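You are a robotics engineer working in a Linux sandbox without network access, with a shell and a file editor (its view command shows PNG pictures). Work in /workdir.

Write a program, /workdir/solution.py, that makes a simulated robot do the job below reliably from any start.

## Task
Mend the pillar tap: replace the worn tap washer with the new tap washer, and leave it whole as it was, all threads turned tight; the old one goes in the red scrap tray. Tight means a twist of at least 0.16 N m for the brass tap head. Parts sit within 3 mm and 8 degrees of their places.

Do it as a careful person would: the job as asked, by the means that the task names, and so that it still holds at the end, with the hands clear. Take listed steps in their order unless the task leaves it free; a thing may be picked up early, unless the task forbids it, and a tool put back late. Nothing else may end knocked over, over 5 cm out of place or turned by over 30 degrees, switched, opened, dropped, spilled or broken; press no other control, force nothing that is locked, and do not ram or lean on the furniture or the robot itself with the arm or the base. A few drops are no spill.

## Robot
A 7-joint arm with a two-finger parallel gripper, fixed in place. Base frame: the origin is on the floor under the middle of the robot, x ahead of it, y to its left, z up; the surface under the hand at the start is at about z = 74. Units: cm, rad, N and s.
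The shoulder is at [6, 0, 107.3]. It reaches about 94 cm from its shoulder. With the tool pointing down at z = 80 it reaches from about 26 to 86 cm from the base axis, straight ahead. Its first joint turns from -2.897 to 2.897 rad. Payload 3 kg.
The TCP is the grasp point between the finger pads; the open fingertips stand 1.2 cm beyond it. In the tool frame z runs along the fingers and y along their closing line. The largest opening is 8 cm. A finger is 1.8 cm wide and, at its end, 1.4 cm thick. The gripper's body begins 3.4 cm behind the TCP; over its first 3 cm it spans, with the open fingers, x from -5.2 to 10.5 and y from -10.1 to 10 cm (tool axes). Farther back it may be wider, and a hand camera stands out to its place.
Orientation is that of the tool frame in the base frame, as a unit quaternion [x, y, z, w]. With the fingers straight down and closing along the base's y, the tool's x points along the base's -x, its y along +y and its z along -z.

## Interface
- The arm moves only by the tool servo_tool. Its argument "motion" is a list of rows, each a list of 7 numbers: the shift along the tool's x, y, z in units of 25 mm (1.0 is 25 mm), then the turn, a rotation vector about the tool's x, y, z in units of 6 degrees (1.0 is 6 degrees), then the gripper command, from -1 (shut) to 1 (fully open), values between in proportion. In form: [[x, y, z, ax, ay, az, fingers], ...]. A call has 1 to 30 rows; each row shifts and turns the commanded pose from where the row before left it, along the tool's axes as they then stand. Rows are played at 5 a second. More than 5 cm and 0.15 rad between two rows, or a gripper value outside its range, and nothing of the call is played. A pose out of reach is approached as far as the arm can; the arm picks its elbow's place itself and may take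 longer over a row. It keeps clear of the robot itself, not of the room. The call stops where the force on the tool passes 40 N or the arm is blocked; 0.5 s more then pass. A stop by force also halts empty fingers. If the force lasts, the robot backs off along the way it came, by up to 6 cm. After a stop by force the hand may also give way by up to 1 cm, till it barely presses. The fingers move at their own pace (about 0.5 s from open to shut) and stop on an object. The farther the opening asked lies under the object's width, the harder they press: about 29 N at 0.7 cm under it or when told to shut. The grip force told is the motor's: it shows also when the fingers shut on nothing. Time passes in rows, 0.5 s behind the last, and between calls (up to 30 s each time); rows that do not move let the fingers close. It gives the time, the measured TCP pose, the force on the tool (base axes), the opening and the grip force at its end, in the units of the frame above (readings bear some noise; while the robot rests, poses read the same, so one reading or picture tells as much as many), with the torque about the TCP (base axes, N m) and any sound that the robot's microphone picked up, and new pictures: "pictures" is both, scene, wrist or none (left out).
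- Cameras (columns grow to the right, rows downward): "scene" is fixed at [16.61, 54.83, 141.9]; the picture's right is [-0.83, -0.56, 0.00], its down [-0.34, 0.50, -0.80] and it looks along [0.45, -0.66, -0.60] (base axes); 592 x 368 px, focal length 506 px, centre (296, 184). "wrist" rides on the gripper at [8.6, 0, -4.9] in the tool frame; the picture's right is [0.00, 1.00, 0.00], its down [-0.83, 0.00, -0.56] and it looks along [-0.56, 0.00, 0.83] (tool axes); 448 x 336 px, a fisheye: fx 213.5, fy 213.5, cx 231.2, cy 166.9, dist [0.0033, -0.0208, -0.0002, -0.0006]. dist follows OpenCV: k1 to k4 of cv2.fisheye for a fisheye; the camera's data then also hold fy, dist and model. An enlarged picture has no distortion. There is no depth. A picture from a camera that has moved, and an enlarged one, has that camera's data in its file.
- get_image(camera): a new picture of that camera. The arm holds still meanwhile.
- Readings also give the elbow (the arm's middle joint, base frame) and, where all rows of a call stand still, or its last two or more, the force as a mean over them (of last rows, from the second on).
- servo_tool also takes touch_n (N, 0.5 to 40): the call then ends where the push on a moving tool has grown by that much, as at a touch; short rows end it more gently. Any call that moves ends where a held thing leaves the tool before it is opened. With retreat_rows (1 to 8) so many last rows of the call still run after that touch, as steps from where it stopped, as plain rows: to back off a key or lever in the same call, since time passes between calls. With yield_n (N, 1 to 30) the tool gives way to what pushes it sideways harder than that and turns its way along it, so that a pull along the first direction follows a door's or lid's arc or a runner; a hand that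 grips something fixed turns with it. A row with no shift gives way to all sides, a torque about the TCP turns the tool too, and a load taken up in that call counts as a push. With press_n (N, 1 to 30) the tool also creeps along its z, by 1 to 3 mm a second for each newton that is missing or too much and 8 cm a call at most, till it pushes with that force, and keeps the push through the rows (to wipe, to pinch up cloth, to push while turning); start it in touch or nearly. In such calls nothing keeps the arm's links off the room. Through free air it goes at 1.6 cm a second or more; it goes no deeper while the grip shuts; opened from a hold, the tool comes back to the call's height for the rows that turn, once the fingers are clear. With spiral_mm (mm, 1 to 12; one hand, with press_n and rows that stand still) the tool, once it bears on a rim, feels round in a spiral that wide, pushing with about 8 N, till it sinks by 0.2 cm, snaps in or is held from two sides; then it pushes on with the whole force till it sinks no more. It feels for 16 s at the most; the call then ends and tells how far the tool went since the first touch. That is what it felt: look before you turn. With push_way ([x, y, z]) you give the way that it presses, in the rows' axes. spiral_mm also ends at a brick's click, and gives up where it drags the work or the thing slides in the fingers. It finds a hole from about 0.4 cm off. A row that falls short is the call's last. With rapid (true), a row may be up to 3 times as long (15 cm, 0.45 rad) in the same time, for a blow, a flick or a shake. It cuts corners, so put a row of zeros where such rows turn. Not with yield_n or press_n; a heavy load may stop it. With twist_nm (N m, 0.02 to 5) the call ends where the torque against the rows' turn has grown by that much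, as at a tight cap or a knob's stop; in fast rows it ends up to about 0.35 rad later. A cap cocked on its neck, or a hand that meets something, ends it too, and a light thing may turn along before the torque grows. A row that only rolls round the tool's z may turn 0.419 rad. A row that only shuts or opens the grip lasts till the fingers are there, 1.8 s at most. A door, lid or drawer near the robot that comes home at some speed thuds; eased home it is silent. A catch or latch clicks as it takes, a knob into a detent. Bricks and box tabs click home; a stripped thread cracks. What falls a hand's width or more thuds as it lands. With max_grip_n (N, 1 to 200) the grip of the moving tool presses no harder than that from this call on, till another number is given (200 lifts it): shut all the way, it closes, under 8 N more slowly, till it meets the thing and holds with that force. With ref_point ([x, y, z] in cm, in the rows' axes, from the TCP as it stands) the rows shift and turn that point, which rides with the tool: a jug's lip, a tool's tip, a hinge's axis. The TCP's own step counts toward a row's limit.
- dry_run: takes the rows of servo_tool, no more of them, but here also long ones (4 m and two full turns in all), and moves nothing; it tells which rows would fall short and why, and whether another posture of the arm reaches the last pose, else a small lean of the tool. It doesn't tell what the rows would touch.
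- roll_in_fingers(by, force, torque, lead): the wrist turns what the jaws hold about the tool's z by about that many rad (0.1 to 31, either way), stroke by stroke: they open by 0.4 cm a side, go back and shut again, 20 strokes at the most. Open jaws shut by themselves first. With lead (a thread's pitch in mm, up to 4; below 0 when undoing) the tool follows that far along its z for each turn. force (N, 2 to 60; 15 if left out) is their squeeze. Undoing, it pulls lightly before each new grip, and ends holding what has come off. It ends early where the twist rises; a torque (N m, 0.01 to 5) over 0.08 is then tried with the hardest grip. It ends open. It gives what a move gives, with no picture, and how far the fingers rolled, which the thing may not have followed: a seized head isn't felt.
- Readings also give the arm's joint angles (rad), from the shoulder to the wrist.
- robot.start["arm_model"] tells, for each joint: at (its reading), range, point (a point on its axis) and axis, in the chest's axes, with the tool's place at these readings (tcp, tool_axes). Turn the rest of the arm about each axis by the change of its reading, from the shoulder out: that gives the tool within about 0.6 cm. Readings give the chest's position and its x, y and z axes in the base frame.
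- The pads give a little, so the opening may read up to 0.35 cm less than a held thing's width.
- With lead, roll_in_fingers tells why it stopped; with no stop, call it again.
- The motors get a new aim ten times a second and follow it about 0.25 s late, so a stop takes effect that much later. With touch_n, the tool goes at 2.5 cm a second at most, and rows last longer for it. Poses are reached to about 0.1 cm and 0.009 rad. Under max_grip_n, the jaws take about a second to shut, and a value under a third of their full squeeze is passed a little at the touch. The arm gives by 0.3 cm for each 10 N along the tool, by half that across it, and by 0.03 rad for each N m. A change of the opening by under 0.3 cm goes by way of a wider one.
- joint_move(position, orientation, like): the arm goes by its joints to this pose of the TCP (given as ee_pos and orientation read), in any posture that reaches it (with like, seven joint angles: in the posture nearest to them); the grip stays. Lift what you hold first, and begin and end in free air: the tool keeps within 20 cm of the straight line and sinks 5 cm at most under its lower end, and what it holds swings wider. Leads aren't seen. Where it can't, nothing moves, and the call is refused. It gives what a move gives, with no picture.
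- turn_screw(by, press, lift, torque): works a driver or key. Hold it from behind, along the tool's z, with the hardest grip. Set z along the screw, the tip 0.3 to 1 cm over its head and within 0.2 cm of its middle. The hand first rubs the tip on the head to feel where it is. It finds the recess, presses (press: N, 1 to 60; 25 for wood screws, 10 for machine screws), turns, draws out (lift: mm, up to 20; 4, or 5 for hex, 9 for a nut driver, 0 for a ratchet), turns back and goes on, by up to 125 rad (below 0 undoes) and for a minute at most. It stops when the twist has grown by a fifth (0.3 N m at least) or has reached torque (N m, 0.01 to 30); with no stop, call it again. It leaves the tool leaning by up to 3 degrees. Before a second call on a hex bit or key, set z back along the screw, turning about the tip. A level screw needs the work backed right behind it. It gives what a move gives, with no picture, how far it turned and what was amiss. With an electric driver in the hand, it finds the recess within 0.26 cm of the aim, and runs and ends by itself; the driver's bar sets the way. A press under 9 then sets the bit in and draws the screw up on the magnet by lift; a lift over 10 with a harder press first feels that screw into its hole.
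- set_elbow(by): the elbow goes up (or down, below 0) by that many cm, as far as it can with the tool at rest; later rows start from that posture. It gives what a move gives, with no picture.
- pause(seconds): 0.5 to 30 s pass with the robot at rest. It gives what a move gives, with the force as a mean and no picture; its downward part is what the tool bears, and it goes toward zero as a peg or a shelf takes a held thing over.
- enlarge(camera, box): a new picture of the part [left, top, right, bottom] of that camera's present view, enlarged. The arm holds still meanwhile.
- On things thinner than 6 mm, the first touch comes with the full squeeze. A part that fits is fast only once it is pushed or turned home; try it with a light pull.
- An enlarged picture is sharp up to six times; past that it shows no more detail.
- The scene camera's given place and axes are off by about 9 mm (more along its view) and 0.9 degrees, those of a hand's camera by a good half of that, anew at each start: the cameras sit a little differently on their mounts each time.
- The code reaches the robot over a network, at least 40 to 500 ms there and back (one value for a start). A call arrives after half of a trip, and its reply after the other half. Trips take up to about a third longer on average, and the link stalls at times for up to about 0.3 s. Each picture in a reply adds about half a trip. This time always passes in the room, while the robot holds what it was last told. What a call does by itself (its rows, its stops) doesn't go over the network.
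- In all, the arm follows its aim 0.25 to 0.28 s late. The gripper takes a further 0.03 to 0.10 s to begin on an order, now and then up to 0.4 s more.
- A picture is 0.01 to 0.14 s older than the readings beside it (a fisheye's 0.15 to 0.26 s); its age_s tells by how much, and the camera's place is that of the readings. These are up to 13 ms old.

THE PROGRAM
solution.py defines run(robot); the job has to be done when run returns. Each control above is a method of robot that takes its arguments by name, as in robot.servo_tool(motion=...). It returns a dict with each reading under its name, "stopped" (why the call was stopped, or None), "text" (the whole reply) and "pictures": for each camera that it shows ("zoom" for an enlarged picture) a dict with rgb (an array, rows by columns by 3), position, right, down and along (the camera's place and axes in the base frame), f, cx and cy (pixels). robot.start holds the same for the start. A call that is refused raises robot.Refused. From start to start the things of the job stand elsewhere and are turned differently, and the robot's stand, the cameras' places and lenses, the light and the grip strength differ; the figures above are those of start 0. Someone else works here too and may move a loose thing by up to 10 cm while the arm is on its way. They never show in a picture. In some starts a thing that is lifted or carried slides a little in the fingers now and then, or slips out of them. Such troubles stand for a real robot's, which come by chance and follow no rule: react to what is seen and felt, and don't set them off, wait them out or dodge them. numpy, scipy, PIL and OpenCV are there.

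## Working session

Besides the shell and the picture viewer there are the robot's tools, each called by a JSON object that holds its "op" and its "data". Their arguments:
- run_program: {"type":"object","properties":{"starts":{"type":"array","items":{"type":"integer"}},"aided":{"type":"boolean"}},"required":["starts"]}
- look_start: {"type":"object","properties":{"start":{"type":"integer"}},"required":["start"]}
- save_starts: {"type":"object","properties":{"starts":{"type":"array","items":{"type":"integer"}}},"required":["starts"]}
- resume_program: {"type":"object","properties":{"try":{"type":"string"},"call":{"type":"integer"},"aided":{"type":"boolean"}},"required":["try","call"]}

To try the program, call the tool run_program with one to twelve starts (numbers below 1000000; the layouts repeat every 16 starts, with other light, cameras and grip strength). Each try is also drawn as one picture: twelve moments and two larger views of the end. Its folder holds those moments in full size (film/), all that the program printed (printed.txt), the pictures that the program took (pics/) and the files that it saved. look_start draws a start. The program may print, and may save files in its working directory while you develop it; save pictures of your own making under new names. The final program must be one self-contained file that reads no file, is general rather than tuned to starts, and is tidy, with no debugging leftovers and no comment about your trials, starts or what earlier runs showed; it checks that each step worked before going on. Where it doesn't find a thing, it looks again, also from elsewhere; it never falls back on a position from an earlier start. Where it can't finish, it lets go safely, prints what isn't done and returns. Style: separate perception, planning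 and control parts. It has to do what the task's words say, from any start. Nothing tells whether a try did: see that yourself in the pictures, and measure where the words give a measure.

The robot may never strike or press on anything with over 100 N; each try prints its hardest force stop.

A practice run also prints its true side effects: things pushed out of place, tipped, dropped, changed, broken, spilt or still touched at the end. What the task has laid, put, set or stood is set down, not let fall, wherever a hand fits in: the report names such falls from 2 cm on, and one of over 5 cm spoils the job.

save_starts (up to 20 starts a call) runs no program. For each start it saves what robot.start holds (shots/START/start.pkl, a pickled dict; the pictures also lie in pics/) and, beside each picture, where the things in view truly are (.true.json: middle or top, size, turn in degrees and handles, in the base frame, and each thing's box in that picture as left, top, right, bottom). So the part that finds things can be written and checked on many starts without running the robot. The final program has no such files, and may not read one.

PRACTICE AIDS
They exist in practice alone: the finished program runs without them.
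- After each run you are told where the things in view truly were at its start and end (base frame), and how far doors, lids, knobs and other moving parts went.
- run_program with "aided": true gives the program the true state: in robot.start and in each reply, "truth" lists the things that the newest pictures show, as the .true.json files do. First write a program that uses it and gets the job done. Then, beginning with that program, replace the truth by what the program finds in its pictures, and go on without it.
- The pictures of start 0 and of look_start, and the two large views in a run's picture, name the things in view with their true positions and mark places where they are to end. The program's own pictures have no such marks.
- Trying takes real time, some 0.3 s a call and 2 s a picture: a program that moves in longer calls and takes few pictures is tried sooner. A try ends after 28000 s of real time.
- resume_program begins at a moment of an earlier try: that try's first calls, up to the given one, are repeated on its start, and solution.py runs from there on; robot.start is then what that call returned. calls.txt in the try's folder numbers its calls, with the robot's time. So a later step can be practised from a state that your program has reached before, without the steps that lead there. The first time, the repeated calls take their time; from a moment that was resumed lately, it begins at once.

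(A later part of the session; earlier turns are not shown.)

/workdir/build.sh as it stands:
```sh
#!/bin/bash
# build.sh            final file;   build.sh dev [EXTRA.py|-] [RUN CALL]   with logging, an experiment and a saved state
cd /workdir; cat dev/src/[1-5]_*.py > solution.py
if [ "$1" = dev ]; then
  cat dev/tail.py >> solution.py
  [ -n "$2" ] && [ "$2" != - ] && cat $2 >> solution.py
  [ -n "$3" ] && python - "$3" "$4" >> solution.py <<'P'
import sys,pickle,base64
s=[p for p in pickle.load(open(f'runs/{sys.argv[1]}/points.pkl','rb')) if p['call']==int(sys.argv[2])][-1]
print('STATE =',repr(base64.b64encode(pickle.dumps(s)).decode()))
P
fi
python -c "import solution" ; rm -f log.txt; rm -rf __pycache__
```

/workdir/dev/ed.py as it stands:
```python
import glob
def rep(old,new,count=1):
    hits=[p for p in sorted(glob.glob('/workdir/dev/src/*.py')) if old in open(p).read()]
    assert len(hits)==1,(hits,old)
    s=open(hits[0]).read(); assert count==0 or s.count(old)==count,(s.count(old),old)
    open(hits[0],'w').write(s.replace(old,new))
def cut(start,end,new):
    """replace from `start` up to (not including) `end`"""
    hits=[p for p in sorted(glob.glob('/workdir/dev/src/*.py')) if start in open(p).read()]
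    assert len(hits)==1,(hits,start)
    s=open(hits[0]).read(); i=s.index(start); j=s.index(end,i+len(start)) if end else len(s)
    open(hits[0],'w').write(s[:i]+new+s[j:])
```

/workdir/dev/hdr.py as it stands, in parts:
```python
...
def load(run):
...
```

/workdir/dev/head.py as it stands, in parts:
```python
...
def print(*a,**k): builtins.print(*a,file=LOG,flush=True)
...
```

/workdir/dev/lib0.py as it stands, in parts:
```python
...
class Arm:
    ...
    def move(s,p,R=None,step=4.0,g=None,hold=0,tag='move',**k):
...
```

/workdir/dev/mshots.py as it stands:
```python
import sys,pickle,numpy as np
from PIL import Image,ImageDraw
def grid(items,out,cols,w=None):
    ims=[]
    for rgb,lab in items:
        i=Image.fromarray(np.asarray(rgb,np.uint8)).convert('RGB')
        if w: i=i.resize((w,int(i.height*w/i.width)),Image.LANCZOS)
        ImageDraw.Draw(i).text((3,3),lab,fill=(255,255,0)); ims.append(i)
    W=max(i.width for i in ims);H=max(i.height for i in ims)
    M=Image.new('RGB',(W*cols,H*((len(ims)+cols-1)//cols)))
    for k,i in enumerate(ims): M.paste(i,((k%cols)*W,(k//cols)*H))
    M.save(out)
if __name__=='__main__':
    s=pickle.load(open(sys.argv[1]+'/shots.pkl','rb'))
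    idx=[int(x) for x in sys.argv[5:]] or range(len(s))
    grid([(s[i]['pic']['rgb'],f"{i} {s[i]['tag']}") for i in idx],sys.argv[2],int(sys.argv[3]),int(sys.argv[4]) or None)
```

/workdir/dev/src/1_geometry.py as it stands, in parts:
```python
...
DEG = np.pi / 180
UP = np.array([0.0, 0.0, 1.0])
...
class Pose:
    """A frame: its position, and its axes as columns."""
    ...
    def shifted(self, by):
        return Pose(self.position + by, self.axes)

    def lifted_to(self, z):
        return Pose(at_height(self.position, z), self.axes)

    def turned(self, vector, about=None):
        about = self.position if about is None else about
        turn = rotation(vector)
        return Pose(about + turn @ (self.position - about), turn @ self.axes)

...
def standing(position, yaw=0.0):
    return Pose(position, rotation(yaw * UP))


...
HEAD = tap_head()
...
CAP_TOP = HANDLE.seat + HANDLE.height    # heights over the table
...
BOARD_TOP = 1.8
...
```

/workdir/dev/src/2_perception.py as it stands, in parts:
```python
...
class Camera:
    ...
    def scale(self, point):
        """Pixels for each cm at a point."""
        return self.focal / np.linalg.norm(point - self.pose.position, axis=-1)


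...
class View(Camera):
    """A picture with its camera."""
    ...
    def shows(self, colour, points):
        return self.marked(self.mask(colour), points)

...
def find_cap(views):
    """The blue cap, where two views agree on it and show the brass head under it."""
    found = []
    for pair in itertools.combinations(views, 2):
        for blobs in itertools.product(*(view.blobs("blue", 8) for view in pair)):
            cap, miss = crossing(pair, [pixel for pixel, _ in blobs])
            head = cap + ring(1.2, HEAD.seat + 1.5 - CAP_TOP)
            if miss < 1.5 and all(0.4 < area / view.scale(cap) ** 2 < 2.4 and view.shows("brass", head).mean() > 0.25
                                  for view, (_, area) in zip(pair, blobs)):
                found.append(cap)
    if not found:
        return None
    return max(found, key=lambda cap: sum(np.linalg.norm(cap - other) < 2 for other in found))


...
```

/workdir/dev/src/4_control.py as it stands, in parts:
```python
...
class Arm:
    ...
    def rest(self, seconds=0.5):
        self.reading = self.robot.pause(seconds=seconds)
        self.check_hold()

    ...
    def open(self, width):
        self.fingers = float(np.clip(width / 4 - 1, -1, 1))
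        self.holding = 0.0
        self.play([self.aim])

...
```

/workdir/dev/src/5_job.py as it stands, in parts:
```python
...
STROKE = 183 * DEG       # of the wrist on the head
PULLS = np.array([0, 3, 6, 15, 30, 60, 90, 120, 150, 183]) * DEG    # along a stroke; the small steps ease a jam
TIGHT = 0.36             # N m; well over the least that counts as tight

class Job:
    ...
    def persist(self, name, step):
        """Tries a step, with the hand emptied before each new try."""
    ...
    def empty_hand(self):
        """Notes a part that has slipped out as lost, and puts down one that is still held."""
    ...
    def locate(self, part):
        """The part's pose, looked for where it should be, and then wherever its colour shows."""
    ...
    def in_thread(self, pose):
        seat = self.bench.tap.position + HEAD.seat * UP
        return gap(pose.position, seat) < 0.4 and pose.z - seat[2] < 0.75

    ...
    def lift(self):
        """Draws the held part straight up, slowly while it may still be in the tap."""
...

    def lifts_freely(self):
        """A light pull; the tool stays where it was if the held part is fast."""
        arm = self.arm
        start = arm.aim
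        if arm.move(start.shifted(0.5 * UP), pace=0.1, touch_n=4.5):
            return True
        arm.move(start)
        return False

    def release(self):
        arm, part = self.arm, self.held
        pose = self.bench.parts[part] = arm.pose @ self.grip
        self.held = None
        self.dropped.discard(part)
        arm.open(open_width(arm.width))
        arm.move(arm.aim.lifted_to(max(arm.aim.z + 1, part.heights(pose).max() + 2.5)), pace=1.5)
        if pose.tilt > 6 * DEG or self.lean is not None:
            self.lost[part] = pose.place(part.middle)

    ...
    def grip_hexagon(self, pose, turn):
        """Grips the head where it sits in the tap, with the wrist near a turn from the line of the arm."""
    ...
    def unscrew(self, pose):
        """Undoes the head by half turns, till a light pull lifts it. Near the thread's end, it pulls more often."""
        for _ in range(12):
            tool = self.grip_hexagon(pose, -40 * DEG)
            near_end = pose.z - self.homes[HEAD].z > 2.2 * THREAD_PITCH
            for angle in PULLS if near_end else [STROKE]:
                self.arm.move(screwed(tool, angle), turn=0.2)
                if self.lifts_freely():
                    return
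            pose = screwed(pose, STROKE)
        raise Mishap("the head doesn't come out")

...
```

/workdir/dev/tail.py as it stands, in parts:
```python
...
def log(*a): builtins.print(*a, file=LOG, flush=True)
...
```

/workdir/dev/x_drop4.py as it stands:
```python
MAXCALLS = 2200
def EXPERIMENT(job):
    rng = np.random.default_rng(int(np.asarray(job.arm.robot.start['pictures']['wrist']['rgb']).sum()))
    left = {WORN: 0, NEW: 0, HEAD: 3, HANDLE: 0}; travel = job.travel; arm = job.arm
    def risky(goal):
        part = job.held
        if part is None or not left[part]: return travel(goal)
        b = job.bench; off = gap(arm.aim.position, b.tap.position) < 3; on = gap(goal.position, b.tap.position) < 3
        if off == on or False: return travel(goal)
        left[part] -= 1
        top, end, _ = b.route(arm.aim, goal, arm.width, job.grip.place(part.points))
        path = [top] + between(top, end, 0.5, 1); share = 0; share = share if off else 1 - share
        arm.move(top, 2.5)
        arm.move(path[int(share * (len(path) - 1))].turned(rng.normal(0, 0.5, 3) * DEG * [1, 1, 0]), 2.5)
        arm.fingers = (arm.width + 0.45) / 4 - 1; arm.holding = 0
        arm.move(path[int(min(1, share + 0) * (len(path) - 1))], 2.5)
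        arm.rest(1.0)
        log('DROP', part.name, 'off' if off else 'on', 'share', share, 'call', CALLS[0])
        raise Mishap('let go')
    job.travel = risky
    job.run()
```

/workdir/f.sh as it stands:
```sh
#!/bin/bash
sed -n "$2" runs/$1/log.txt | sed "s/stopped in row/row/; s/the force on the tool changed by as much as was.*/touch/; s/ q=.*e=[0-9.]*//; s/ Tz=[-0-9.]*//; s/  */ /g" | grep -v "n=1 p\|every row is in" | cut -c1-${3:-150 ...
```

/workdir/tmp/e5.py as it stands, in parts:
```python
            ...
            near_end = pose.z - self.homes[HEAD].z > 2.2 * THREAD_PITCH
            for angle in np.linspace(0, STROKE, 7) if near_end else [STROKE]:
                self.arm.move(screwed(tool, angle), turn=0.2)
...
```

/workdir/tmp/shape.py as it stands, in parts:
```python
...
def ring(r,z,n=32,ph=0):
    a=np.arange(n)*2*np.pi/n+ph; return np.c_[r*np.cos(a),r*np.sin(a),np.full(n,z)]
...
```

```bash
cd /workdir && python - <<'P'
import sys; sys.path.insert(0,'dev')
from ed import *
rep('''    """The blue cap, where two views agree on it and show the brass head under it."""
''','''    """The blue cap, where two views agree on it, and the brass head and the board show under it."""
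''')
rep('''            head = cap + ring(1.2, HEAD.seat + 1.5 - CAP_TOP)
            if miss < 1.5 and all(0.4 < area / view.scale(cap) ** 2 < 2.4 and view.shows("brass", head).mean() > 0.25
                                  for view, (_, area) in zip(pair, blobs)):
                found.append(cap)
''','''            head, board = cap + ring(1.2, HEAD.seat + 1.5 - CAP_TOP), cap + ring(3.3, BOARD_TOP - CAP_TOP)
            if (miss < 1.5 and all(0.3 < area / view.scale(cap) ** 2 < 2.4 for view, (_, area) in zip(pair, blobs))
                    and any(view.shows("brass", head).mean() > 0.35 for view in views)
                    and np.mean([view.shows("wood", board) for view in views]) > 0.3):
                found.append(cap)
''')
P
cat > tmp/t_cap4.py <<'P'
exec(open('/workdir/dev/hdr.py').read())
R=pickle.load(open('tmp/surveys.pkl','rb'))
print(np.array([np.linalg.norm(find_cap([View(p,hue,Pose([0,0,0])) for p in ps])-true) for run,ps,hue,true in R]))
P
python tmp/t_cap4.py; ./f.sh 047_start11 166,230p 150 | cut -c1-150 | tail -42;
```

```text
[1.14 1.12 0.26 0.3  0.71 0.45 0.54 1.41 0.43 0.78 0.26 1.08 0.56 0.78 0.2  0.38 0.37 0.62 0.46 0.08 0.63 0.25 0.39 0.47 0.37 0.35 0.81 0.43 0.29 0.69 0.57 0.45 0.53 1.08 0.48 0.54 1.24 1.55 0.48 0.22 0.42 0.14 0.92
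 0.97 0.36 0.41 0.58 1.01]
SAY While trying to take the head out: let go
STEP take the head out POINT call=186 t=268.5
 188 n=18 p=[46.51 59.19 93.08] a=[51.6 -0.1 -0. ] F=[-0.5, 0.1, -0.3] w=3.39 g=0.1 
 191 n=5 p=[46.06 59.98 93.11] a=[21.5 -0.1 0.1] F=[0.0, -0.3, 0.3] w=7.97 g=0.1 
 195 n=13 p=[48.66 58.86 91.58] a=[111.8 -0.1 0.2] F=[-0.4, 0.4, 0.5] w=7.97 g=0.1 
ESTs tap head at call 197 [47.89 60.7 82.54] err=[-0.01 0.02 -0.06] tilt=0.2/0 dyaw=-1.5 match=0.94 4.1s
 199 n=15 p=[48. 60.66 92.22] a=[ 1.3 -0. 0.2] F=[0.5, -1.0, 0.1] w=7.97 g=0.1 
 201 n=3 p=[48.13 60.63 90.77] a=[ 1.4 -0. 0.2] F=[-0.7, 0.5, -1.5] w=4.4 g=0.1 
 203 n=13 {'touch_n': 5} p=[47.71 60.62 85.71] a=[ 1.3 0.1 -0.2] F=[0.0, 0.0, 0.8] w=4.4 g=0.1 
 207 n=3 {'max_grip_n': 60} p=[47.87 60.65 85.66] a=[1.9 0. 0. ] F=[-2.2, -3.0, 0.2] w=2.95 g=37.8 
 209 n=5 {'touch_n': 4.5} p=[47.87 60.66 85.66] a=[1.9 0.1 0. ] F=[-2.2, -5.6, 0.6] w=2.95 g=37.7 row 4: touch
 212 n=5 {'touch_n': 4.5} p=[47.86 60.65 85.66] a=[ 4.1 -0.1 -0.1] F=[-1.8, -5.0, -0.6] w=2.95 g=38.4 row 1: touch
 215 n=5 {'touch_n': 4.5} p=[47.88 60.66 85.66] a=[ 6.2 -0.2 -0. ] F=[-2.5, -5.6, 0.0] w=2.95 g=37.3 row 3: touch
SAY While trying to take the head out: the part slid in the fingers
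STEP take the head out POINT call=217 t=317.3
 218 n=5 {'touch_n': 4.5} p=[47.86 60.64 85.66] a=[16.4 0.1 -0.1] F=[-3.7, -8.9, 1.9] w=3.21 g=37.8 row 5: touch
 221 n=4 p=[47.96 61.06 91.08] a=[17.9 -0.2 0.4] F=[0.1, 0.1, -0.3] w=4.63 g=0.1 
 223 n=4 p=[45.91 61.12 91.84] a=[-6.8 -0.2 0.6] F=[0.1, -0.3, 0.4] w=4.63 g=0.1 
 227 n=13 p=[47.77 59. 91.93] a=[83.2 -0.6 0. ] F=[2.0, -0.1, 0.4] w=7.98 g=0.1 
ESTt tap head at call 229 [47.88 60.71 82.59] err=[-0.02 0.01 -0.01] tilt=0.0/0 dyaw=-1.4 match=0.93 1.2s
 231 n=11 p=[47.93 61.06 92.13] a=[ 5.8 -0.1 0.3] F=[-0.9, -0.1, -0.5] w=7.98 g=0.1 
 233 n=3 p=[48.01 61.05 90.73] a=[ 6. -0.1 0.3] F=[1.0, 0.0, 0.3] w=4.38 g=0.0 
 237 n=13 {'touch_n': 5} p=[47.86 60.67 85.75] a=[ 4.5 -0.1 0.3] F=[-0.3, 0.2, -0.2] w=4.38 g=0.1 
 239 n=3 {'max_grip_n': 60} p=[47.85 60.65 85.76] a=[ 4.5 -0.1 0.2] F=[-1.5, -1.4, -0.8] w=2.96 g=38.8 
 241 n=5 {'touch_n': 4.5} p=[47.85 60.65 85.76] a=[ 4.5 -0.1 0.2] F=[-0.7, -1.0, 0.8] w=2.96 g=38.1 row 4: touch
 244 n=5 {'touch_n': 4.5} p=[47.87 60.66 85.76] a=[ 6.3 0.3 -0.1] F=[-0.6, -0.5, -0.1] w=2.97 g=37.9 row 3: touch
 247 n=5 {'touch_n': 4.5} p=[47.77 60.64 85.74] a=[10. -0.1 -0.1] F=[-0.4, 0.2, 0.1] w=3.1 g=37.7 row 5: touch
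SAY While trying to take the head out: the part slid in the fingers
STEP take the head out POINT call=249 t=362.6
 250 n=5 {'touch_n': 4.5} p=[47.54 60.54 85.75] a=[19.6 0.5 -0.4] F=[-0.2, -0.3, -0.3] w=3.29 g=38.1 row 5: touch
```

```bash
cd /workdir && sed -n '186,198p;216,228p;280,291p' runs/047_start11/log.txt | sed "s/stopped in row/row/; s/the force on the tool changed by as much as was.*/touch/; s/ q=.*e=[0-9.]*//; s/  */ /g" | cut -c1-160; echo; sed -n '196,218p' runs/047_start0/log.txt | sed "s/stopped in row/row/; s/the force on the tool changed by as much as was.*/touch/; s/ q=.*e=[0-9.]*//; s/  */ /g" | cut -c1-160
```

```text
 209 n=5 {'touch_n': 4.5} p=[47.87 60.66 85.66] a=[1.9 0.1 0. ] F=[-2.2, -5.6, 0.6] Tz=0.03 w=2.95 g=37.7 row 4: touch
 210 n=1 p=[47.86 60.66 85.66] a=[ 1.4 -0.2 -0.1] F=[-3.8, -8.9, 0.4] Tz=0.03 w=2.95 g=37.6 
 211 n=1 p=[47.87 60.66 85.66] a=[ 4.1 -0.1 -0.1] F=[-4.4, -9.4, 0.4] Tz=-0.03 w=2.95 g=38.0 
 212 n=5 {'touch_n': 4.5} p=[47.86 60.65 85.66] a=[ 4.1 -0.1 -0.1] F=[-1.8, -5.0, -0.6] Tz=-0.01 w=2.95 g=38.4 row 1: touch
 213 n=1 p=[47.87 60.65 85.66] a=[ 4.6 -0.1 -0.1] F=[-7.2, -11.3, 1.8] Tz=-0.02 w=2.95 g=37.7 
 214 n=1 p=[47.88 60.66 85.66] a=[ 6.2 -0.1 -0. ] F=[-4.9, -10.8, 1.2] Tz=-0.76 w=2.95 g=38.1 
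 215 n=5 {'touch_n': 4.5} p=[47.88 60.66 85.66] a=[ 6.2 -0.2 -0. ] F=[-2.5, -5.6, 0.0] Tz=-0.3 w=2.95 g=37.3 row 3: touch
 216 n=1 p=[47.87 60.66 85.66] a=[ 6.8 0. -0.1] F=[-5.2, -9.5, 0.0] Tz=-1.02 w=2.95 g=38.0 
 217 n=1 p=[47.86 60.63 85.66] a=[16.4 -0.1 -0. ] F=[-7.1, -9.9, 0.8] Tz=-0.71 w=3.21 g=38.4 
SAY While trying to take the head out: the part slid in the fingers
STEP take the head out POINT call=217 t=317.3
 218 n=5 {'touch_n': 4.5} p=[47.86 60.64 85.66] a=[16.4 0.1 -0.1] F=[-3.7, -8.9, 1.9] Tz=-0.29 w=3.21 g=37.8 row 5: touch
 219 n=1 p=[47.87 60.64 85.65] a=[16.8 0.1 0. ] F=[-6.7, -14.2, 2.0] Tz=-0.66 w=3.21 g=38.2 
 240 n=1 p=[47.85 60.65 85.76] a=[ 4.5 -0.1 0.2] F=[0.5, -0.5, 1.2] Tz=0.01 w=2.96 g=38.5 
 241 n=5 {'touch_n': 4.5} p=[47.85 60.65 85.76] a=[ 4.5 -0.1 0.2] F=[-0.7, -1.0, 0.8] Tz=0.02 w=2.96 g=38.1 row 4: touch
 242 n=1 p=[47.85 60.65 85.76] a=[ 4.5 -0.1 0.2] F=[0.2, -0.9, 1.1] Tz=0.0 w=2.96 g=37.9 
 243 n=1 p=[47.87 60.66 85.76] a=[ 6.3 0.2 -0.2] F=[-2.7, -2.6, 1.3] Tz=-0.8 w=2.97 g=37.9 
 244 n=5 {'touch_n': 4.5} p=[47.87 60.66 85.76] a=[ 6.3 0.3 -0.1] F=[-0.6, -0.5, -0.1] Tz=-0.32 w=2.97 g=37.9 row 3: touch
 245 n=1 p=[47.85 60.65 85.76] a=[ 7.1 -0.4 0.2] F=[-0.3, 0.0, -1.4] Tz=-0.97 w=3.02 g=37.6 
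 246 n=1 p=[47.78 60.64 85.74] a=[10.3 -0.1 -0.1] F=[-3.8, -3.3, 0.7] Tz=-1.01 w=3.08 g=37.9 
 247 n=5 {'touch_n': 4.5} p=[47.77 60.64 85.74] a=[10. -0.1 -0.1] F=[-0.4, 0.2, 0.1] Tz=-0.82 w=3.1 g=37.7 row 5: touch
 248 n=1 p=[47.76 60.64 85.74] a=[10.6 0.1 -0.2] F=[-6.8, -7.2, 1.5] Tz=-1.05 w=3.09 g=37.6 
 249 n=1 p=[47.56 60.55 85.75] a=[20.1 0.4 -0.3] F=[-12.1, -13.9, 3.6] Tz=-0.98 w=3.3 g=38.5 
SAY While trying to take the head out: the part slid in the fingers
STEP take the head out POINT call=249 t=362.6
 250 n=5 {'touch_n': 4.5} p=[47.54 60.54 85.75] a=[19.6 0.5 -0.4] F=[-0.2, -0.3, -0.3] Tz=-0.28 w=3.29 g=38.1 row 5: touch
 306 n=3 {'max_grip_n': 60} p=[47.9 60.67 85.6 ] a=[ 4.9 -0.1 -0.1] F=[0.8, -2.6, -0.1] Tz=0.02 w=2.99 g=37.8 
 307 n=1 p=[47.9 60.67 85.6 ] a=[ 4.9 -0.1 -0.1] F=[1.9, -2.6, 0.0] Tz=0.02 w=2.99 g=38.4 
 308 n=5 {'touch_n': 4.5} p=[47.89 60.71 85.6 ] a=[ 4.9 -0.1 -0.2] F=[1.3, -3.5, 0.4] Tz=-0.02 w=2.99 g=38.7 row 5: touch
 309 n=1 p=[47.9 60.7 85.6] a=[4.8 0.1 0.2] F=[1.7, -4.1, 0.8] Tz=-0.03 w=2.99 g=37.7 
 310 n=1 p=[47.89 60.69 85.73] a=[ 8. 0.2 -0.1] F=[1.1, -4.6, -0.6] Tz=0.02 w=2.99 g=37.9 
 311 n=5 {'touch_n': 4.5} p=[47.85 60.87 86.15] a=[8. 0.1 0.1] F=[0.1, -0.3, -1.2] Tz=0.02 w=2.99 g=37.8 
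 312 n=7 p=[47.81 60.8 88.24] a=[8. 0.2 0.1] F=[-0.4, 1.0, -1.6] Tz=0.03 w=2.99 g=38.0 
 313 n=2 p=[47.77 60.72 89.77] a=[8. 0.2 0.1] F=[-0.6, 0.0, -2.0] Tz=-0.02 w=2.99 g=38.5 
 314 dry every row is in reach
 315 n=1 p=[47.77 60.72 89.77] a=[8. 0.2 0.1] F=[-0.2, 0.0, -1.8] Tz=0.0 w=2.99 g=37.7 
 316 n=1 p=[47.78 60.72 89.82] a=[ 8. -0.3 -0.1] F=[0.0, 1.0, -2.2] Tz=0.01 w=2.99 g=37.9 
 317 n=1 p=[47.78 60.74 89.82] a=[8. 0.1 0.1] F=[-0.1, 0.0, -0.1] Tz=0.01 w=3.5 g=0.0 

 239 n=5 p=[53.29 5.22 91.51] a=[-86.9 -0.2 0.5] F=[-0.3, 0.0, -1.4] Tz=0.03 w=7.97 g=0.0 
 240 n=2 p=[53.26 5.2 87.04] a=[-86.6 -0.3 0.4] F=[0.4, -0.5, 0.5] Tz=-0.01 w=7.97 g=0.1 
 242 n=2 p=[53.13 5.23 92.18] a=[-86.6 -0.3 0.4] F=[-0.5, 0.6, 0.4] Tz=-0.02 w=7.97 g=0.1 
 243 n=6 p=[66.86 9.47 92.3 ] a=[-47.6 -0.2 0.2] F=[0.1, -0.6, -1.1] Tz=0.02 w=7.97 g=0.0 
 244 n=1 p=[66.85 9.49 92.33] a=[-47.5 -0.1 0. ] F=[0.2, -0.6, -0.5] Tz=-0.01 w=4.41 g=0.1 
 245 n=3 p=[66.99 9.35 90.8 ] a=[-47.4 -0.1 0.2] F=[0.4, 0.9, 0.2] Tz=0.01 w=4.41 g=0.1 
 246 n=1 p=[66.85 9.11 90.79] a=[-47.5 -0.2 0.2] F=[-0.4, -0.7, 0.3] Tz=0.0 w=4.41 g=0.0 
 247 n=1 p=[66.71 9.09 90.75] a=[-48. -0.1 0.2] F=[0.3, -0.7, -0.1] Tz=0.02 w=4.41 g=0.1 
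 248 n=13 {'touch_n': 5} p=[66.78 9.03 85.67] a=[-47.9 -0.1 0. ] F=[0.7, -0.6, -0.8] Tz=0.0 w=4.41 g=0.0 
 249 n=1 p=[66.77 9.03 85.66] a=[-48. -0.1 0.2] F=[1.4, 0.5, 0.1] Tz=0.02 w=4.41 g=0.1 
 250 n=3 {'max_grip_n': 60} p=[66.79 9.05 85.66] a=[-48. -0.1 0.2] F=[0.1, 0.3, 0.5] Tz=-0.03 w=3.04 g=28.9 
 251 n=1 p=[66.79 9.05 85.66] a=[-48. -0.1 0.2] F=[0.8, 1.2, -0.2] Tz=-0.02 w=3.04 g=29.0 
 252 n=5 {'touch_n': 4.5} p=[66.79 9.05 85.66] a=[-48. -0.1 0.2] F=[0.2, -0.3, 0.6] Tz=-0.02 w=3.04 g=28.9 row 3: touch
 253 n=1 p=[66.79 9.05 85.66] a=[-47.9 -0.1 0. ] F=[-0.6, -0.2, -0.1] Tz=0.0 w=3.04 g=29.3 
 254 n=1 p=[66.75 9.04 85.75] a=[-44.8 0. -0.3] F=[0.1, 0.1, -0.8] Tz=0.0 w=3.04 g=29.5 
 255 n=5 {'touch_n': 4.5} p=[66.72 9.03 86.2 ] a=[-44.8 0. -0.3] F=[0.2, 0.5, -2.3] Tz=-0.01 w=3.04 g=28.9 
 256 n=7 p=[66.64 8.99 88.13] a=[-44.8 0. -0.3] F=[0.1, -0.1, -1.9] Tz=0.02 w=3.04 g=29.1 
 257 n=2 p=[66.69 9.12 89.68] a=[-44.8 0. -0.3] F=[-0.2, -0.6, -1.8] Tz=0.01 w=3.04 g=29.1 
 258 dry every row is in reach
 259 n=1 p=[66.69 9.12 89.73] a=[-44.8 0. -0.3] F=[0.1, 0.5, -2.3] Tz=-0.06 w=3.04 g=28.9 
 260 n=1 p=[66.7 9.07 89.73] a=[-44.7 0.6 0.6] F=[1.1, 1.1, -2.6] Tz=0.0 w=3.04 g=28.3 
 261 n=1 p=[66.68 9.02 89.74] a=[-44.7 -0.1 -0.2] F=[-0.4, -0.5, 0.6] Tz=0.03 w=3.49 g=0.0 
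DROP tap head off share 0 call 262
```

```bash
cd /workdir && cat > dev/x_bind.py <<'E'
def EXPERIMENT(job):
    arm = job.arm
    job.empty_hand()
    for trial in range(4):
        job.lost[HEAD] = job.bench.tap.position + 11 * UP
        pose = job.locate(HEAD)
        if not job.in_thread(pose): break
        tool = job.grip_hexagon(pose, -40 * DEG)
        log('TRIAL', trial, 'free?', job.lifts_freely())
        start = arm.aim; z0 = arm.pose.z
        for angle in (0, 2, 4, -10, -20, 0, 4):
            for up in (0.15, 0.3, 0.45):
                arm.move(start.turned(angle * DEG * UP).shifted(up * UP))
            if arm.pose.z > z0 + 0.3: log('FREE at', angle); break
        else:
            log('STUCK'); job.release(); continue
        job.lift()
        arm.fingers = (arm.width + 0.45) / 4 - 1; arm.holding = 0; job.held = None
        arm.move(arm.aim); arm.rest(1.0)
    arm.open(5); arm.move(arm.aim.shifted(6 * UP))
E
bash build.sh dev dev/x_bind.py 047_start11 186
```

```text
(no output)
```

{"op": "resume_program", "data": {"try": "047_start11", "call": 186, "aided": true}}

```text
start 11: the program ran to its end; ended at 296 s after 21 calls; force stops 0; side effects: none; picture: runs/048_start11/film.png
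truly, at the start (base frame, cm): new tap washer middle [25.8, 68.1, 75.7], turned 27.0 degrees; brass tap head middle [47.9, 60.7, 85.1], turned -45.0 degrees; cross handle middle [47.9, 60.7, 88.2], turned -45.0 degrees; scrap tray top [54.4, 40.1, 74.4], turned -54.0 degrees
truly, at the end (base frame, cm): new tap washer middle [25.8, 68.1, 75.7], turned 27.0 degrees; brass tap head middle [44.0, 75.3, 75.4], turned 114.0 degrees; cross handle middle [36.0, 61.2, 74.9], turned -159.0 degrees; worn tap washer middle [47.9, 60.7, 82.9], turned -50.0 degrees; scrap tray top [54.4, 40.1, 74.4], turned -54.0 degrees; tap leaflet middle [56.0, 80.8, 87.3], turned -53.0 degrees; red scrap tray middle [54.4, 40.1, 74.9], turned -54.0 degrees
```

```bash
cd /workdir && cat > dev/x_bind.py <<'E'
def EXPERIMENT(job):
    arm = job.arm
    job.persist('a', job.find_tap); job.persist('b', job.take_handle_off)
    pose = job.locate(HEAD); job.homes[HEAD] = standing(job.bench.tap.position + HEAD.seat * UP, pose.yaw)
    job.unscrew(pose)
    for trial in range(6):
        if job.held:
            arm.move(arm.aim.shifted(3.0 * UP), pace=0.3)
            arm.fingers = (arm.width + 0.45) / 4 - 1; arm.holding = 0; job.held = None
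            arm.move(arm.aim); arm.rest(1.0); arm.open(5); arm.move(arm.aim.shifted(3 * UP))
            job.bench.parts[HEAD] = standing(job.bench.tap.position + (HEAD.seat + 0.6) * UP)
        pose = job.locate(HEAD)
        if not job.in_thread(pose): break
        tool = job.grip_hexagon(pose, -40 * DEG)
        log('TRIAL', trial, 'free?', job.lifts_freely())
        start = arm.aim; z0 = arm.pose.z
        for angle in (0, 2, 4, -10, -20, 0, 4):
            for up in (0.15, 0.3, 0.45):
                arm.move(start.turned(angle * DEG * UP).shifted(up * UP))
            if arm.pose.z > z0 + 0.3: log('FREE at', angle); break
        else:
            log('STUCK'); job.release()
    arm.open(5); arm.move(arm.aim.shifted(6 * UP))
E
bash build.sh dev dev/x_bind.py
```

```text
(no output)
```

{"op": "run_program", "data": {"starts": [7,10,0], "aided": true}}

```text
start 7: the program ran to its end; ended at 583 s after 413 calls; force stops 0; side effects: none; picture: runs/049_start7/film.png
truly, at the start (base frame, cm): new tap washer middle [53.0, 17.7, 75.7], turned -16.0 degrees; brass tap head middle [66.8, 9.0, 85.1], turned -90.0 degrees; cross handle middle [66.8, 9.0, 88.2], turned -90.0 degrees; scrap tray top [49.8, 1.2, 74.4], turned -117.0 degrees; red scrap tray middle [49.8, 1.2, 74.9], turned -117.0 degrees
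truly, at the end (base frame, cm): new tap washer middle [53.0, 17.7, 75.7], turned -16.0 degrees; brass tap head middle [66.8, 9.0, 85.7], turned -80.0 degrees; cross handle middle [60.8, 27.1, 75.0], turned -96.0 degrees; scrap tray top [49.8, 1.2, 74.4], turned -117.0 degrees; tap leaflet middle [85.3, 12.4, 87.3], turned -86.0 degrees; red scrap tray middle [49.8, 1.2, 74.9], turned -117.0 degrees; trap body middle [68.2, -24.5, 77.6], turned 0.0 degrees; red seal middle [56.8, -25.5, 74.6], turned -90.0 degrees

start 10: the program ran to its end; ended at 581 s after 350 calls; force stops 0; side effects: none; picture: runs/049_start10/film.png
truly, at the start (base frame, cm): new tap washer middle [34.7, 62.3, 75.7], turned -127.0 degrees; brass tap head middle [51.5, 57.1, 85.1], turned -45.0 degrees; cross handle middle [51.5, 57.1, 88.2], turned -45.0 degrees; scrap tray top [54.0, 39.6, 74.4], turned -64.0 degrees
truly, at the end (base frame, cm): new tap washer middle [34.7, 62.3, 75.7], turned -127.0 degrees; brass tap head middle [51.5, 57.1, 85.7], turned -25.0 degrees; cross handle middle [37.4, 49.1, 75.0], turned -67.0 degrees; scrap tray top [54.0, 39.6, 74.4], turned -64.0 degrees; tap leaflet middle [64.6, 73.1, 87.3], turned -51.0 degrees; red scrap tray middle [54.0, 39.6, 74.9], turned -64.0 degrees; trap body middle [76.2, 34.5, 77.6], turned 45.0 degrees; red seal middle [68.8, 25.7, 74.6], turned -45.0 degrees

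start 0: the program ran to its end; ended at 458 s after 372 calls; force stops 0; side effects: none; picture: runs/049_start0/film.png
truly, at the start (base frame, cm): new tap washer middle [49.8, 14.9, 75.7], turned 68.0 degrees; brass tap head middle [66.8, 9.0, 85.1], turned -90.0 degrees; cross handle middle [66.8, 9.0, 88.2], turned -90.0 degrees; scrap tray top [53.3, 2.9, 74.4], turned -118.0 degrees; red scrap tray middle [53.3, 2.9, 74.9], turned -118.0 degrees; red seal middle [56.8, -25.5, 74.6], turned -90.0 degrees; trap body middle [68.2, -24.5, 77.6], turned 0.0 degrees
truly, at the end (base frame, cm): new tap washer middle [49.8, 14.9, 75.7], turned 68.0 degrees; brass tap head middle [66.8, 9.0, 85.7], turned -72.0 degrees; cross handle middle [58.7, 25.1, 75.0], turned -97.0 degrees; scrap tray top [53.3, 2.9, 74.4], turned -118.0 degrees; red scrap tray middle [53.3, 2.9, 74.9], turned -118.0 degrees; tap leaflet middle [88.3, 1.8, 87.3], turned -78.0 degrees; trap body middle [68.2, -24.5, 77.6], turned 0.0 degrees; red seal middle [56.8, -25.5, 74.6], turned -90.0 degrees
```

```bash
cd /workdir && for s in 7 10 0; do echo == $s; grep "TRIAL\|FREE\|STUCK\|SAY\|Error" runs/049_start$s/log.txt | tr '\n' ';'; echo; done; awk '/TRIAL/{p=1} p{print} /FREE|STUCK/{p=0}' runs/049_start7/log.txt | sed "s/ q=.*e=[0-9.]*//; s/  */ /g; s/ n=1//" | cut -c1-120 | head -70
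```

```text
== 7
TRIAL 0 free? False;FREE at 0;TRIAL 1 free? False;FREE at 0;TRIAL 2 free? False;FREE at 0;TRIAL 3 free? False;STUCK;TRIAL 4 free? False;FREE at -10;TRIAL 5 free? False;FREE at 0;
== 10
TRIAL 0 free? False;FREE at 0;TRIAL 1 free? False;FREE at 0;TRIAL 2 free? False;FREE at 0;TRIAL 3 free? False;FREE at 0;TRIAL 4 free? False;FREE at 0;TRIAL 5 free? False;FREE at 0;
== 0
TRIAL 0 free? False;FREE at 0;TRIAL 1 free? False;FREE at 0;TRIAL 2 free? False;FREE at 0;TRIAL 3 free? False;FREE at 2;TRIAL 4 free? False;FREE at 0;TRIAL 5 free? False;FREE at 0;
TRIAL 0 free? False
 240 p=[66.8 9.03 85.65] a=[-39.4 0.1 -0. ] F=[5.4, 4.5, -0.9] Tz=-0.02 w=2.96 g=30.9 
 241 p=[66.8 9.03 85.65] a=[-39.4 0.1 -0. ] F=[6.6, 3.9, -4.2] Tz=0.02 w=2.96 g=30.8 
 242 p=[66.74 8.86 86.06] a=[-39.4 0.2 0.2] F=[-0.4, 0.3, -2.3] Tz=0.03 w=2.97 g=31.3 
FREE at 0
TRIAL 1 free? False
 268 p=[66.81 9. 85.66] a=[-46.2 -0.3 -0. ] F=[2.9, 3.3, 0.7] Tz=-0.02 w=2.99 g=31.1 
 269 p=[66.8 8.95 85.91] a=[-46.2 -0.3 -0. ] F=[0.4, 0.6, -0.8] Tz=0.0 w=2.99 g=30.9 
 270 p=[66.72 8.98 86.01] a=[-46.2 -0.3 -0. ] F=[0.0, -0.5, -0.9] Tz=-0.02 w=2.99 g=30.7 
FREE at 0
TRIAL 2 free? False
 297 p=[66.82 9.01 85.73] a=[-47. -0. 0.3] F=[4.3, 0.7, -2.8] Tz=0.02 w=2.98 g=30.6 
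 298 p=[66.82 9.01 85.73] a=[-47. -0. 0.3] F=[4.7, 0.7, -5.0] Tz=-0.02 w=2.98 g=31.1 
 299 p=[66.76 8.91 86.04] a=[-47. -0. -0.1] F=[0.6, 0.1, -2.4] Tz=-0.03 w=2.98 g=31.0 
FREE at 0
TRIAL 3 free? False
 326 p=[66.81 9.01 85.84] a=[-46.7 -0.1 0.2] F=[8.8, 1.6, 0.5] Tz=0.01 w=2.98 g=30.8 
 327 p=[66.81 9.01 85.84] a=[-46.7 -0.1 0.2] F=[9.5, 2.2, -2.2] Tz=0.01 w=2.98 g=31.7 
 328 p=[66.63 8.95 86.07] a=[-46.7 -0.1 0.2] F=[-0.5, 0.6, -1.5] Tz=-0.01 w=2.98 g=31.1 
 329 p=[66.76 8.94 86.02] a=[-44.7 -0.1 0. ] F=[0.8, 0.8, 2.2] Tz=0.03 w=2.98 g=31.1 
 330 p=[66.74 8.95 86.03] a=[-44.7 -0.1 0. ] F=[2.7, -0.9, -0.7] Tz=-0.01 w=2.98 g=31.3 
 331 p=[66.74 8.95 86.03] a=[-44.7 -0.1 0.1] F=[4.4, 1.5, -1.5] Tz=-0.03 w=2.98 g=30.8 
 332 p=[66.76 8.94 86.02] a=[-42.8 -0.1 -0.2] F=[1.3, 2.4, 1.5] Tz=-0.04 w=2.98 g=30.9 
 333 p=[66.75 8.95 86.02] a=[-42.8 -0.3 -0. ] F=[4.4, 2.4, -0.7] Tz=0.01 w=2.98 g=31.0 
 334 p=[66.74 8.97 86.03] a=[-42.8 -0.3 -0.1] F=[4.5, 0.9, -2.5] Tz=-0.04 w=2.98 g=31.2 
 335 n=2 p=[66.74 8.96 86.02] a=[-56.5 -0.1 -0.1] F=[3.0, 0.2, 2.7] Tz=0.02 w=2.98 g=30.6 
 336 p=[66.74 8.97 86.02] a=[-56.5 -0.1 -0.1] F=[3.4, 0.0, -0.4] Tz=0.06 w=2.98 g=31.4 
 337 p=[66.76 8.98 86.08] a=[-56.5 -0.1 -0.1] F=[4.1, 0.5, -4.4] Tz=-0.03 w=2.98 g=30.5 
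 338 n=2 p=[66.82 9. 85.98] a=[-66.5 -0.3 0. ] F=[6.9, 1.1, 3.4] Tz=0.04 w=2.97 g=31.0 
 339 p=[66.82 9. 85.98] a=[-66.5 -0.3 0. ] F=[9.6, 1.9, -2.4] Tz=0.02 w=2.97 g=31.1 
 340 p=[66.82 9. 85.99] a=[-66.5 -0.3 0. ] F=[9.3, 0.7, -4.7] Tz=0.01 w=2.97 g=31.2 
 341 n=3 p=[66.94 8.84 86.02] a=[-48.2 -0.1 0. ] F=[9.8, 0.5, -0.2] Tz=-0.71 w=3.16 g=30.7 
 342 p=[66.95 8.84 86.02] a=[-48.2 -0.2 0.1] F=[11.3, 0.5, -3.9] Tz=-0.78 w=3.15 g=30.7 
 343 p=[66.92 8.88 86.08] a=[-47.6 -0.2 0.1] F=[9.5, -0.9, -3.0] Tz=-0.02 w=2.99 g=31.3 
 344 p=[66.9 8.88 86. ] a=[-42.7 -0.1 0. ] F=[8.2, 0.5, 0.7] Tz=-0.01 w=2.96 g=31.0 
 345 p=[66.89 8.88 86.01] a=[-42.7 -0.2 0.2] F=[9.8, -0.3, -1.7] Tz=0.0 w=2.96 g=30.6 
 346 p=[66.89 8.88 86.04] a=[-42.8 -0.2 0.2] F=[9.9, -0.1, -3.3] Tz=-0.01 w=2.96 g=31.4 
STUCK
TRIAL 4 free? False
 371 p=[66.74 8.95 85.82] a=[-42.2 -0.4 0.2] F=[7.7, 3.0, 0.2] Tz=-0.02 w=2.98 g=31.3 
 372 p=[66.74 9. 85.86] a=[-42.3 -0.4 0. ] F=[8.2, 2.1, 0.4] Tz=-0.02 w=2.98 g=31.0 
 373 p=[66.7 8.97 86.05] a=[-42.3 -0.3 -0.2] F=[4.6, 1.7, -1.6] Tz=0.0 w=3.0 g=31.1 
 374 p=[66.7 8.96 86. ] a=[-40.3 -0.3 -0. ] F=[3.1, 0.8, 2.9] Tz=0.01 w=3.0 g=30.9 
 375 p=[66.7 8.96 86. ] a=[-40.3 -0.3 -0. ] F=[3.7, 0.9, 0.3] Tz=-0.01 w=3.0 g=31.4 
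 376 p=[66.7 8.96 86.03] a=[-40.3 -0.3 -0. ] F=[5.0, 2.3, -2.4] Tz=0.0 w=3.0 g=30.8 
 377 p=[66.71 8.95 86. ] a=[-38.4 -0. 0.3] F=[6.9, 1.1, 1.7] Tz=-0.02 w=3.02 g=31.2 
 378 p=[66.71 8.96 86. ] a=[-38.5 -0.1 0.1] F=[6.0, 0.7, -1.2] Tz=0.0 w=3.04 g=30.3 
 379 p=[66.74 8.95 86.04] a=[-38.5 -0.1 0.1] F=[8.8, 2.3, -3.0] Tz=0.01 w=3.04 g=30.7 
 380 n=2 p=[66.72 8.97 86. ] a=[-52.1 -0.2 -0.2] F=[4.2, 0.4, 0.3] Tz=-0.04 w=3.04 g=30.6 
 381 p=[66.72 8.96 86.03] a=[-52.1 -0.2 -0.2] F=[6.2, 2.8, -2.5] Tz=0.0 w=3.04 g=31.1 
 382 p=[66.56 8.76 86.14] a=[-52.1 -0.2 -0.4] F=[0.6, 0.7, -1.4] Tz=0.0 w=2.99 g=31.1 
FREE at -10
TRIAL 5 free? False
 409 p=[66.83 8.96 85.72] a=[-51.8 -0.2 0.2] F=[4.3, 2.0, -1.6] Tz=-0.02 w=2.99 g=31.5 
 410 p=[66.81 8.96 85.82] a=[-51.8 -0.1 -0.1] F=[3.3, 0.2, -1.0] Tz=-0.01 w=2.99 g=31.4 
 411 p=[66.65 8.87 86.06] a=[-51.8 0.1 -0.4] F=[-0.3, 0.3, -1.6] Tz=-0.02 w=2.99 g=31.0 
FREE at 0
```

```bash
cd /workdir && python - <<'P'
import sys; sys.path.insert(0,'dev')
from ed import *
cut('    def lifts_freely(self):','    def release(self):','''    def lifts_freely(self):
        """A light pull, within the arm's give; the tool stays where it was if the held part is fast."""
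        arm = self.arm
        start, z = arm.aim, arm.pose.z
        arm.move(start.lifted_to(z + 0.55), pace=0.2)
        if arm.pose.z > z + 0.3:
            return True
        arm.move(start)
        return False

''')
rep('''PULLS = np.array([0, 3, 6, 15, 30, 60, 90, 120, 150, 183]) * DEG    # along a stroke; the small steps ease a jam
''','')
rep('for angle in PULLS if near_end','for angle in np.linspace(0, STROKE, 7) if near_end')
P
bash build.sh dev dev/x_drop4.py
```

```text
(no output)
```

{"op": "run_program", "data": {"starts": [0,7,8,11], "aided": true}}

```text
start 0: the program ran to its end; ended at 698 s after 547 calls; force stops 0; side effects: none; picture: runs/050_start0/film.png
truly, at the start (base frame, cm): new tap washer middle [49.8, 14.9, 75.7], turned 68.0 degrees; brass tap head middle [66.8, 9.0, 85.1], turned -90.0 degrees; cross handle middle [66.8, 9.0, 88.2], turned -90.0 degrees; scrap tray top [53.3, 2.9, 74.4], turned -118.0 degrees; red scrap tray middle [53.3, 2.9, 74.9], turned -118.0 degrees; red seal middle [56.8, -25.5, 74.6], turned -90.0 degrees; trap body middle [68.2, -24.5, 77.6], turned 0.0 degrees
truly, at the end (base frame, cm): brass tap head middle [66.8, 9.0, 85.1], turned -93.0 degrees; cross handle middle [66.8, 9.0, 88.2], turned -89.0 degrees; worn tap washer middle [53.3, 3.1, 76.1], turned -106.0 degrees; scrap tray top [53.3, 2.9, 74.4], turned -118.0 degrees; red scrap tray middle [53.3, 2.9, 74.9], turned -118.0 degrees; trap body middle [68.2, -24.5, 77.6], turned 0.0 degrees; red seal middle [56.8, -25.5, 74.6], turned -90.0 degrees; tap leaflet middle [88.3, 1.8, 87.3], turned -78.0 degrees
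While trying to take the head out: let go
The tap is mended.

start 7: the program ran to its end; ended at 820 s after 540 calls; force stops 0; side effects: none; picture: runs/050_start7/film.png
truly, at the start (base frame, cm): new tap washer middle [53.0, 17.7, 75.7], turned -16.0 degrees; brass tap head middle [66.8, 9.0, 85.1], turned -90.0 degrees; cross handle middle [66.8, 9.0, 88.2], turned -90.0 degrees; scrap tray top [49.8, 1.2, 74.4], turned -117.0 degrees; red scrap tray middle [49.8, 1.2, 74.9], turned -117.0 degrees
truly, at the end (base frame, cm): brass tap head middle [66.8, 9.0, 85.1], turned -30.0 degrees; cross handle middle [66.8, 9.0, 88.2], turned -90.0 degrees; worn tap washer middle [49.7, 1.3, 76.1], turned -68.0 degrees; scrap tray top [49.8, 1.2, 74.4], turned -117.0 degrees; red scrap tray middle [49.8, 1.2, 74.9], turned -117.0 degrees; red seal middle [56.8, -25.5, 74.6], turned -90.0 degrees; trap body middle [68.2, -24.5, 77.6], turned 0.0 degrees
While trying to take the head out: let go
The tap is mended.

start 8: the program ran to its end; ended at 756 s after 556 calls; force stops 0; side effects: none; picture: runs/050_start8/film.png
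truly, at the start (base frame, cm): new tap washer middle [41.3, 54.6, 75.7], turned 171.0 degrees; brass tap head middle [51.5, 50.1, 85.1], turned -45.0 degrees; cross handle middle [51.5, 50.1, 88.2], turned -45.0 degrees; scrap tray top [49.2, 35.3, 74.4], turned -40.0 degrees; red scrap tray middle [49.2, 35.3, 74.9], turned -40.0 degrees; red seal middle [68.8, 18.6, 74.6], turned -45.0 degrees
truly, at the end (base frame, cm): brass tap head middle [51.5, 50.1, 85.1], turned -48.0 degrees; cross handle middle [51.5, 50.1, 88.2], turned -135.0 degrees; worn tap washer middle [49.3, 35.3, 76.1], turned -56.0 degrees; scrap tray top [49.2, 35.3, 74.4], turned -40.0 degrees; red scrap tray middle [49.2, 35.3, 74.9], turned -40.0 degrees; tap leaflet middle [64.1, 60.4, 87.3], turned -50.0 degrees; trap body middle [76.2, 27.4, 77.6], turned 45.0 degrees; red seal middle [68.8, 18.6, 74.6], turned -45.0 degrees
While trying to take the handle off: the part slipped out of the fingers
While trying to take the head out: let go
While trying to push the handle on: the handle has moved
The tap is mended.

start 11: the program ran to its end; ended at 1560 s after 1100 calls; force stops 0; side effects: none; picture: runs/050_start11/film.png
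truly, at the start (base frame, cm): new tap washer middle [25.8, 68.1, 75.7], turned 27.0 degrees; brass tap head middle [47.9, 60.7, 85.1], turned -45.0 degrees; cross handle middle [47.9, 60.7, 88.2], turned -45.0 degrees; scrap tray top [54.4, 40.1, 74.4], turned -54.0 degrees
truly, at the end (base frame, cm): brass tap head middle [47.9, 60.7, 85.1], turned 132.0 degrees; cross handle middle [47.9, 60.7, 88.2], turned -45.0 degrees; worn tap washer middle [54.3, 40.2, 76.1], turned -55.0 degrees; scrap tray top [54.4, 40.2, 74.4], turned -54.0 degrees; red scrap tray middle [54.4, 40.2, 74.9], turned -54.0 degrees; trap body middle [72.6, 38.0, 77.6], turned 45.0 degrees; red seal middle [65.3, 29.2, 74.6], turned -45.0 degrees; black sealing ring middle [72.7, 23.2, 75.2], turned -45.0 degrees; seal rest middle [72.7, 23.2, 74.5], turned -45.0 degrees; trap bottom middle [79.8, 30.3, 76.6], turned -45.0 degrees
While trying to take the head out: let go
While trying to take the head out: the part slid in the fingers
While trying to take the head out: the part slipped out of the fingers
While trying to screw the head in tight: the tap head doesn't go into its place
While trying to screw the head in tight: the part slipped out of the fingers
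The tap is mended.
```

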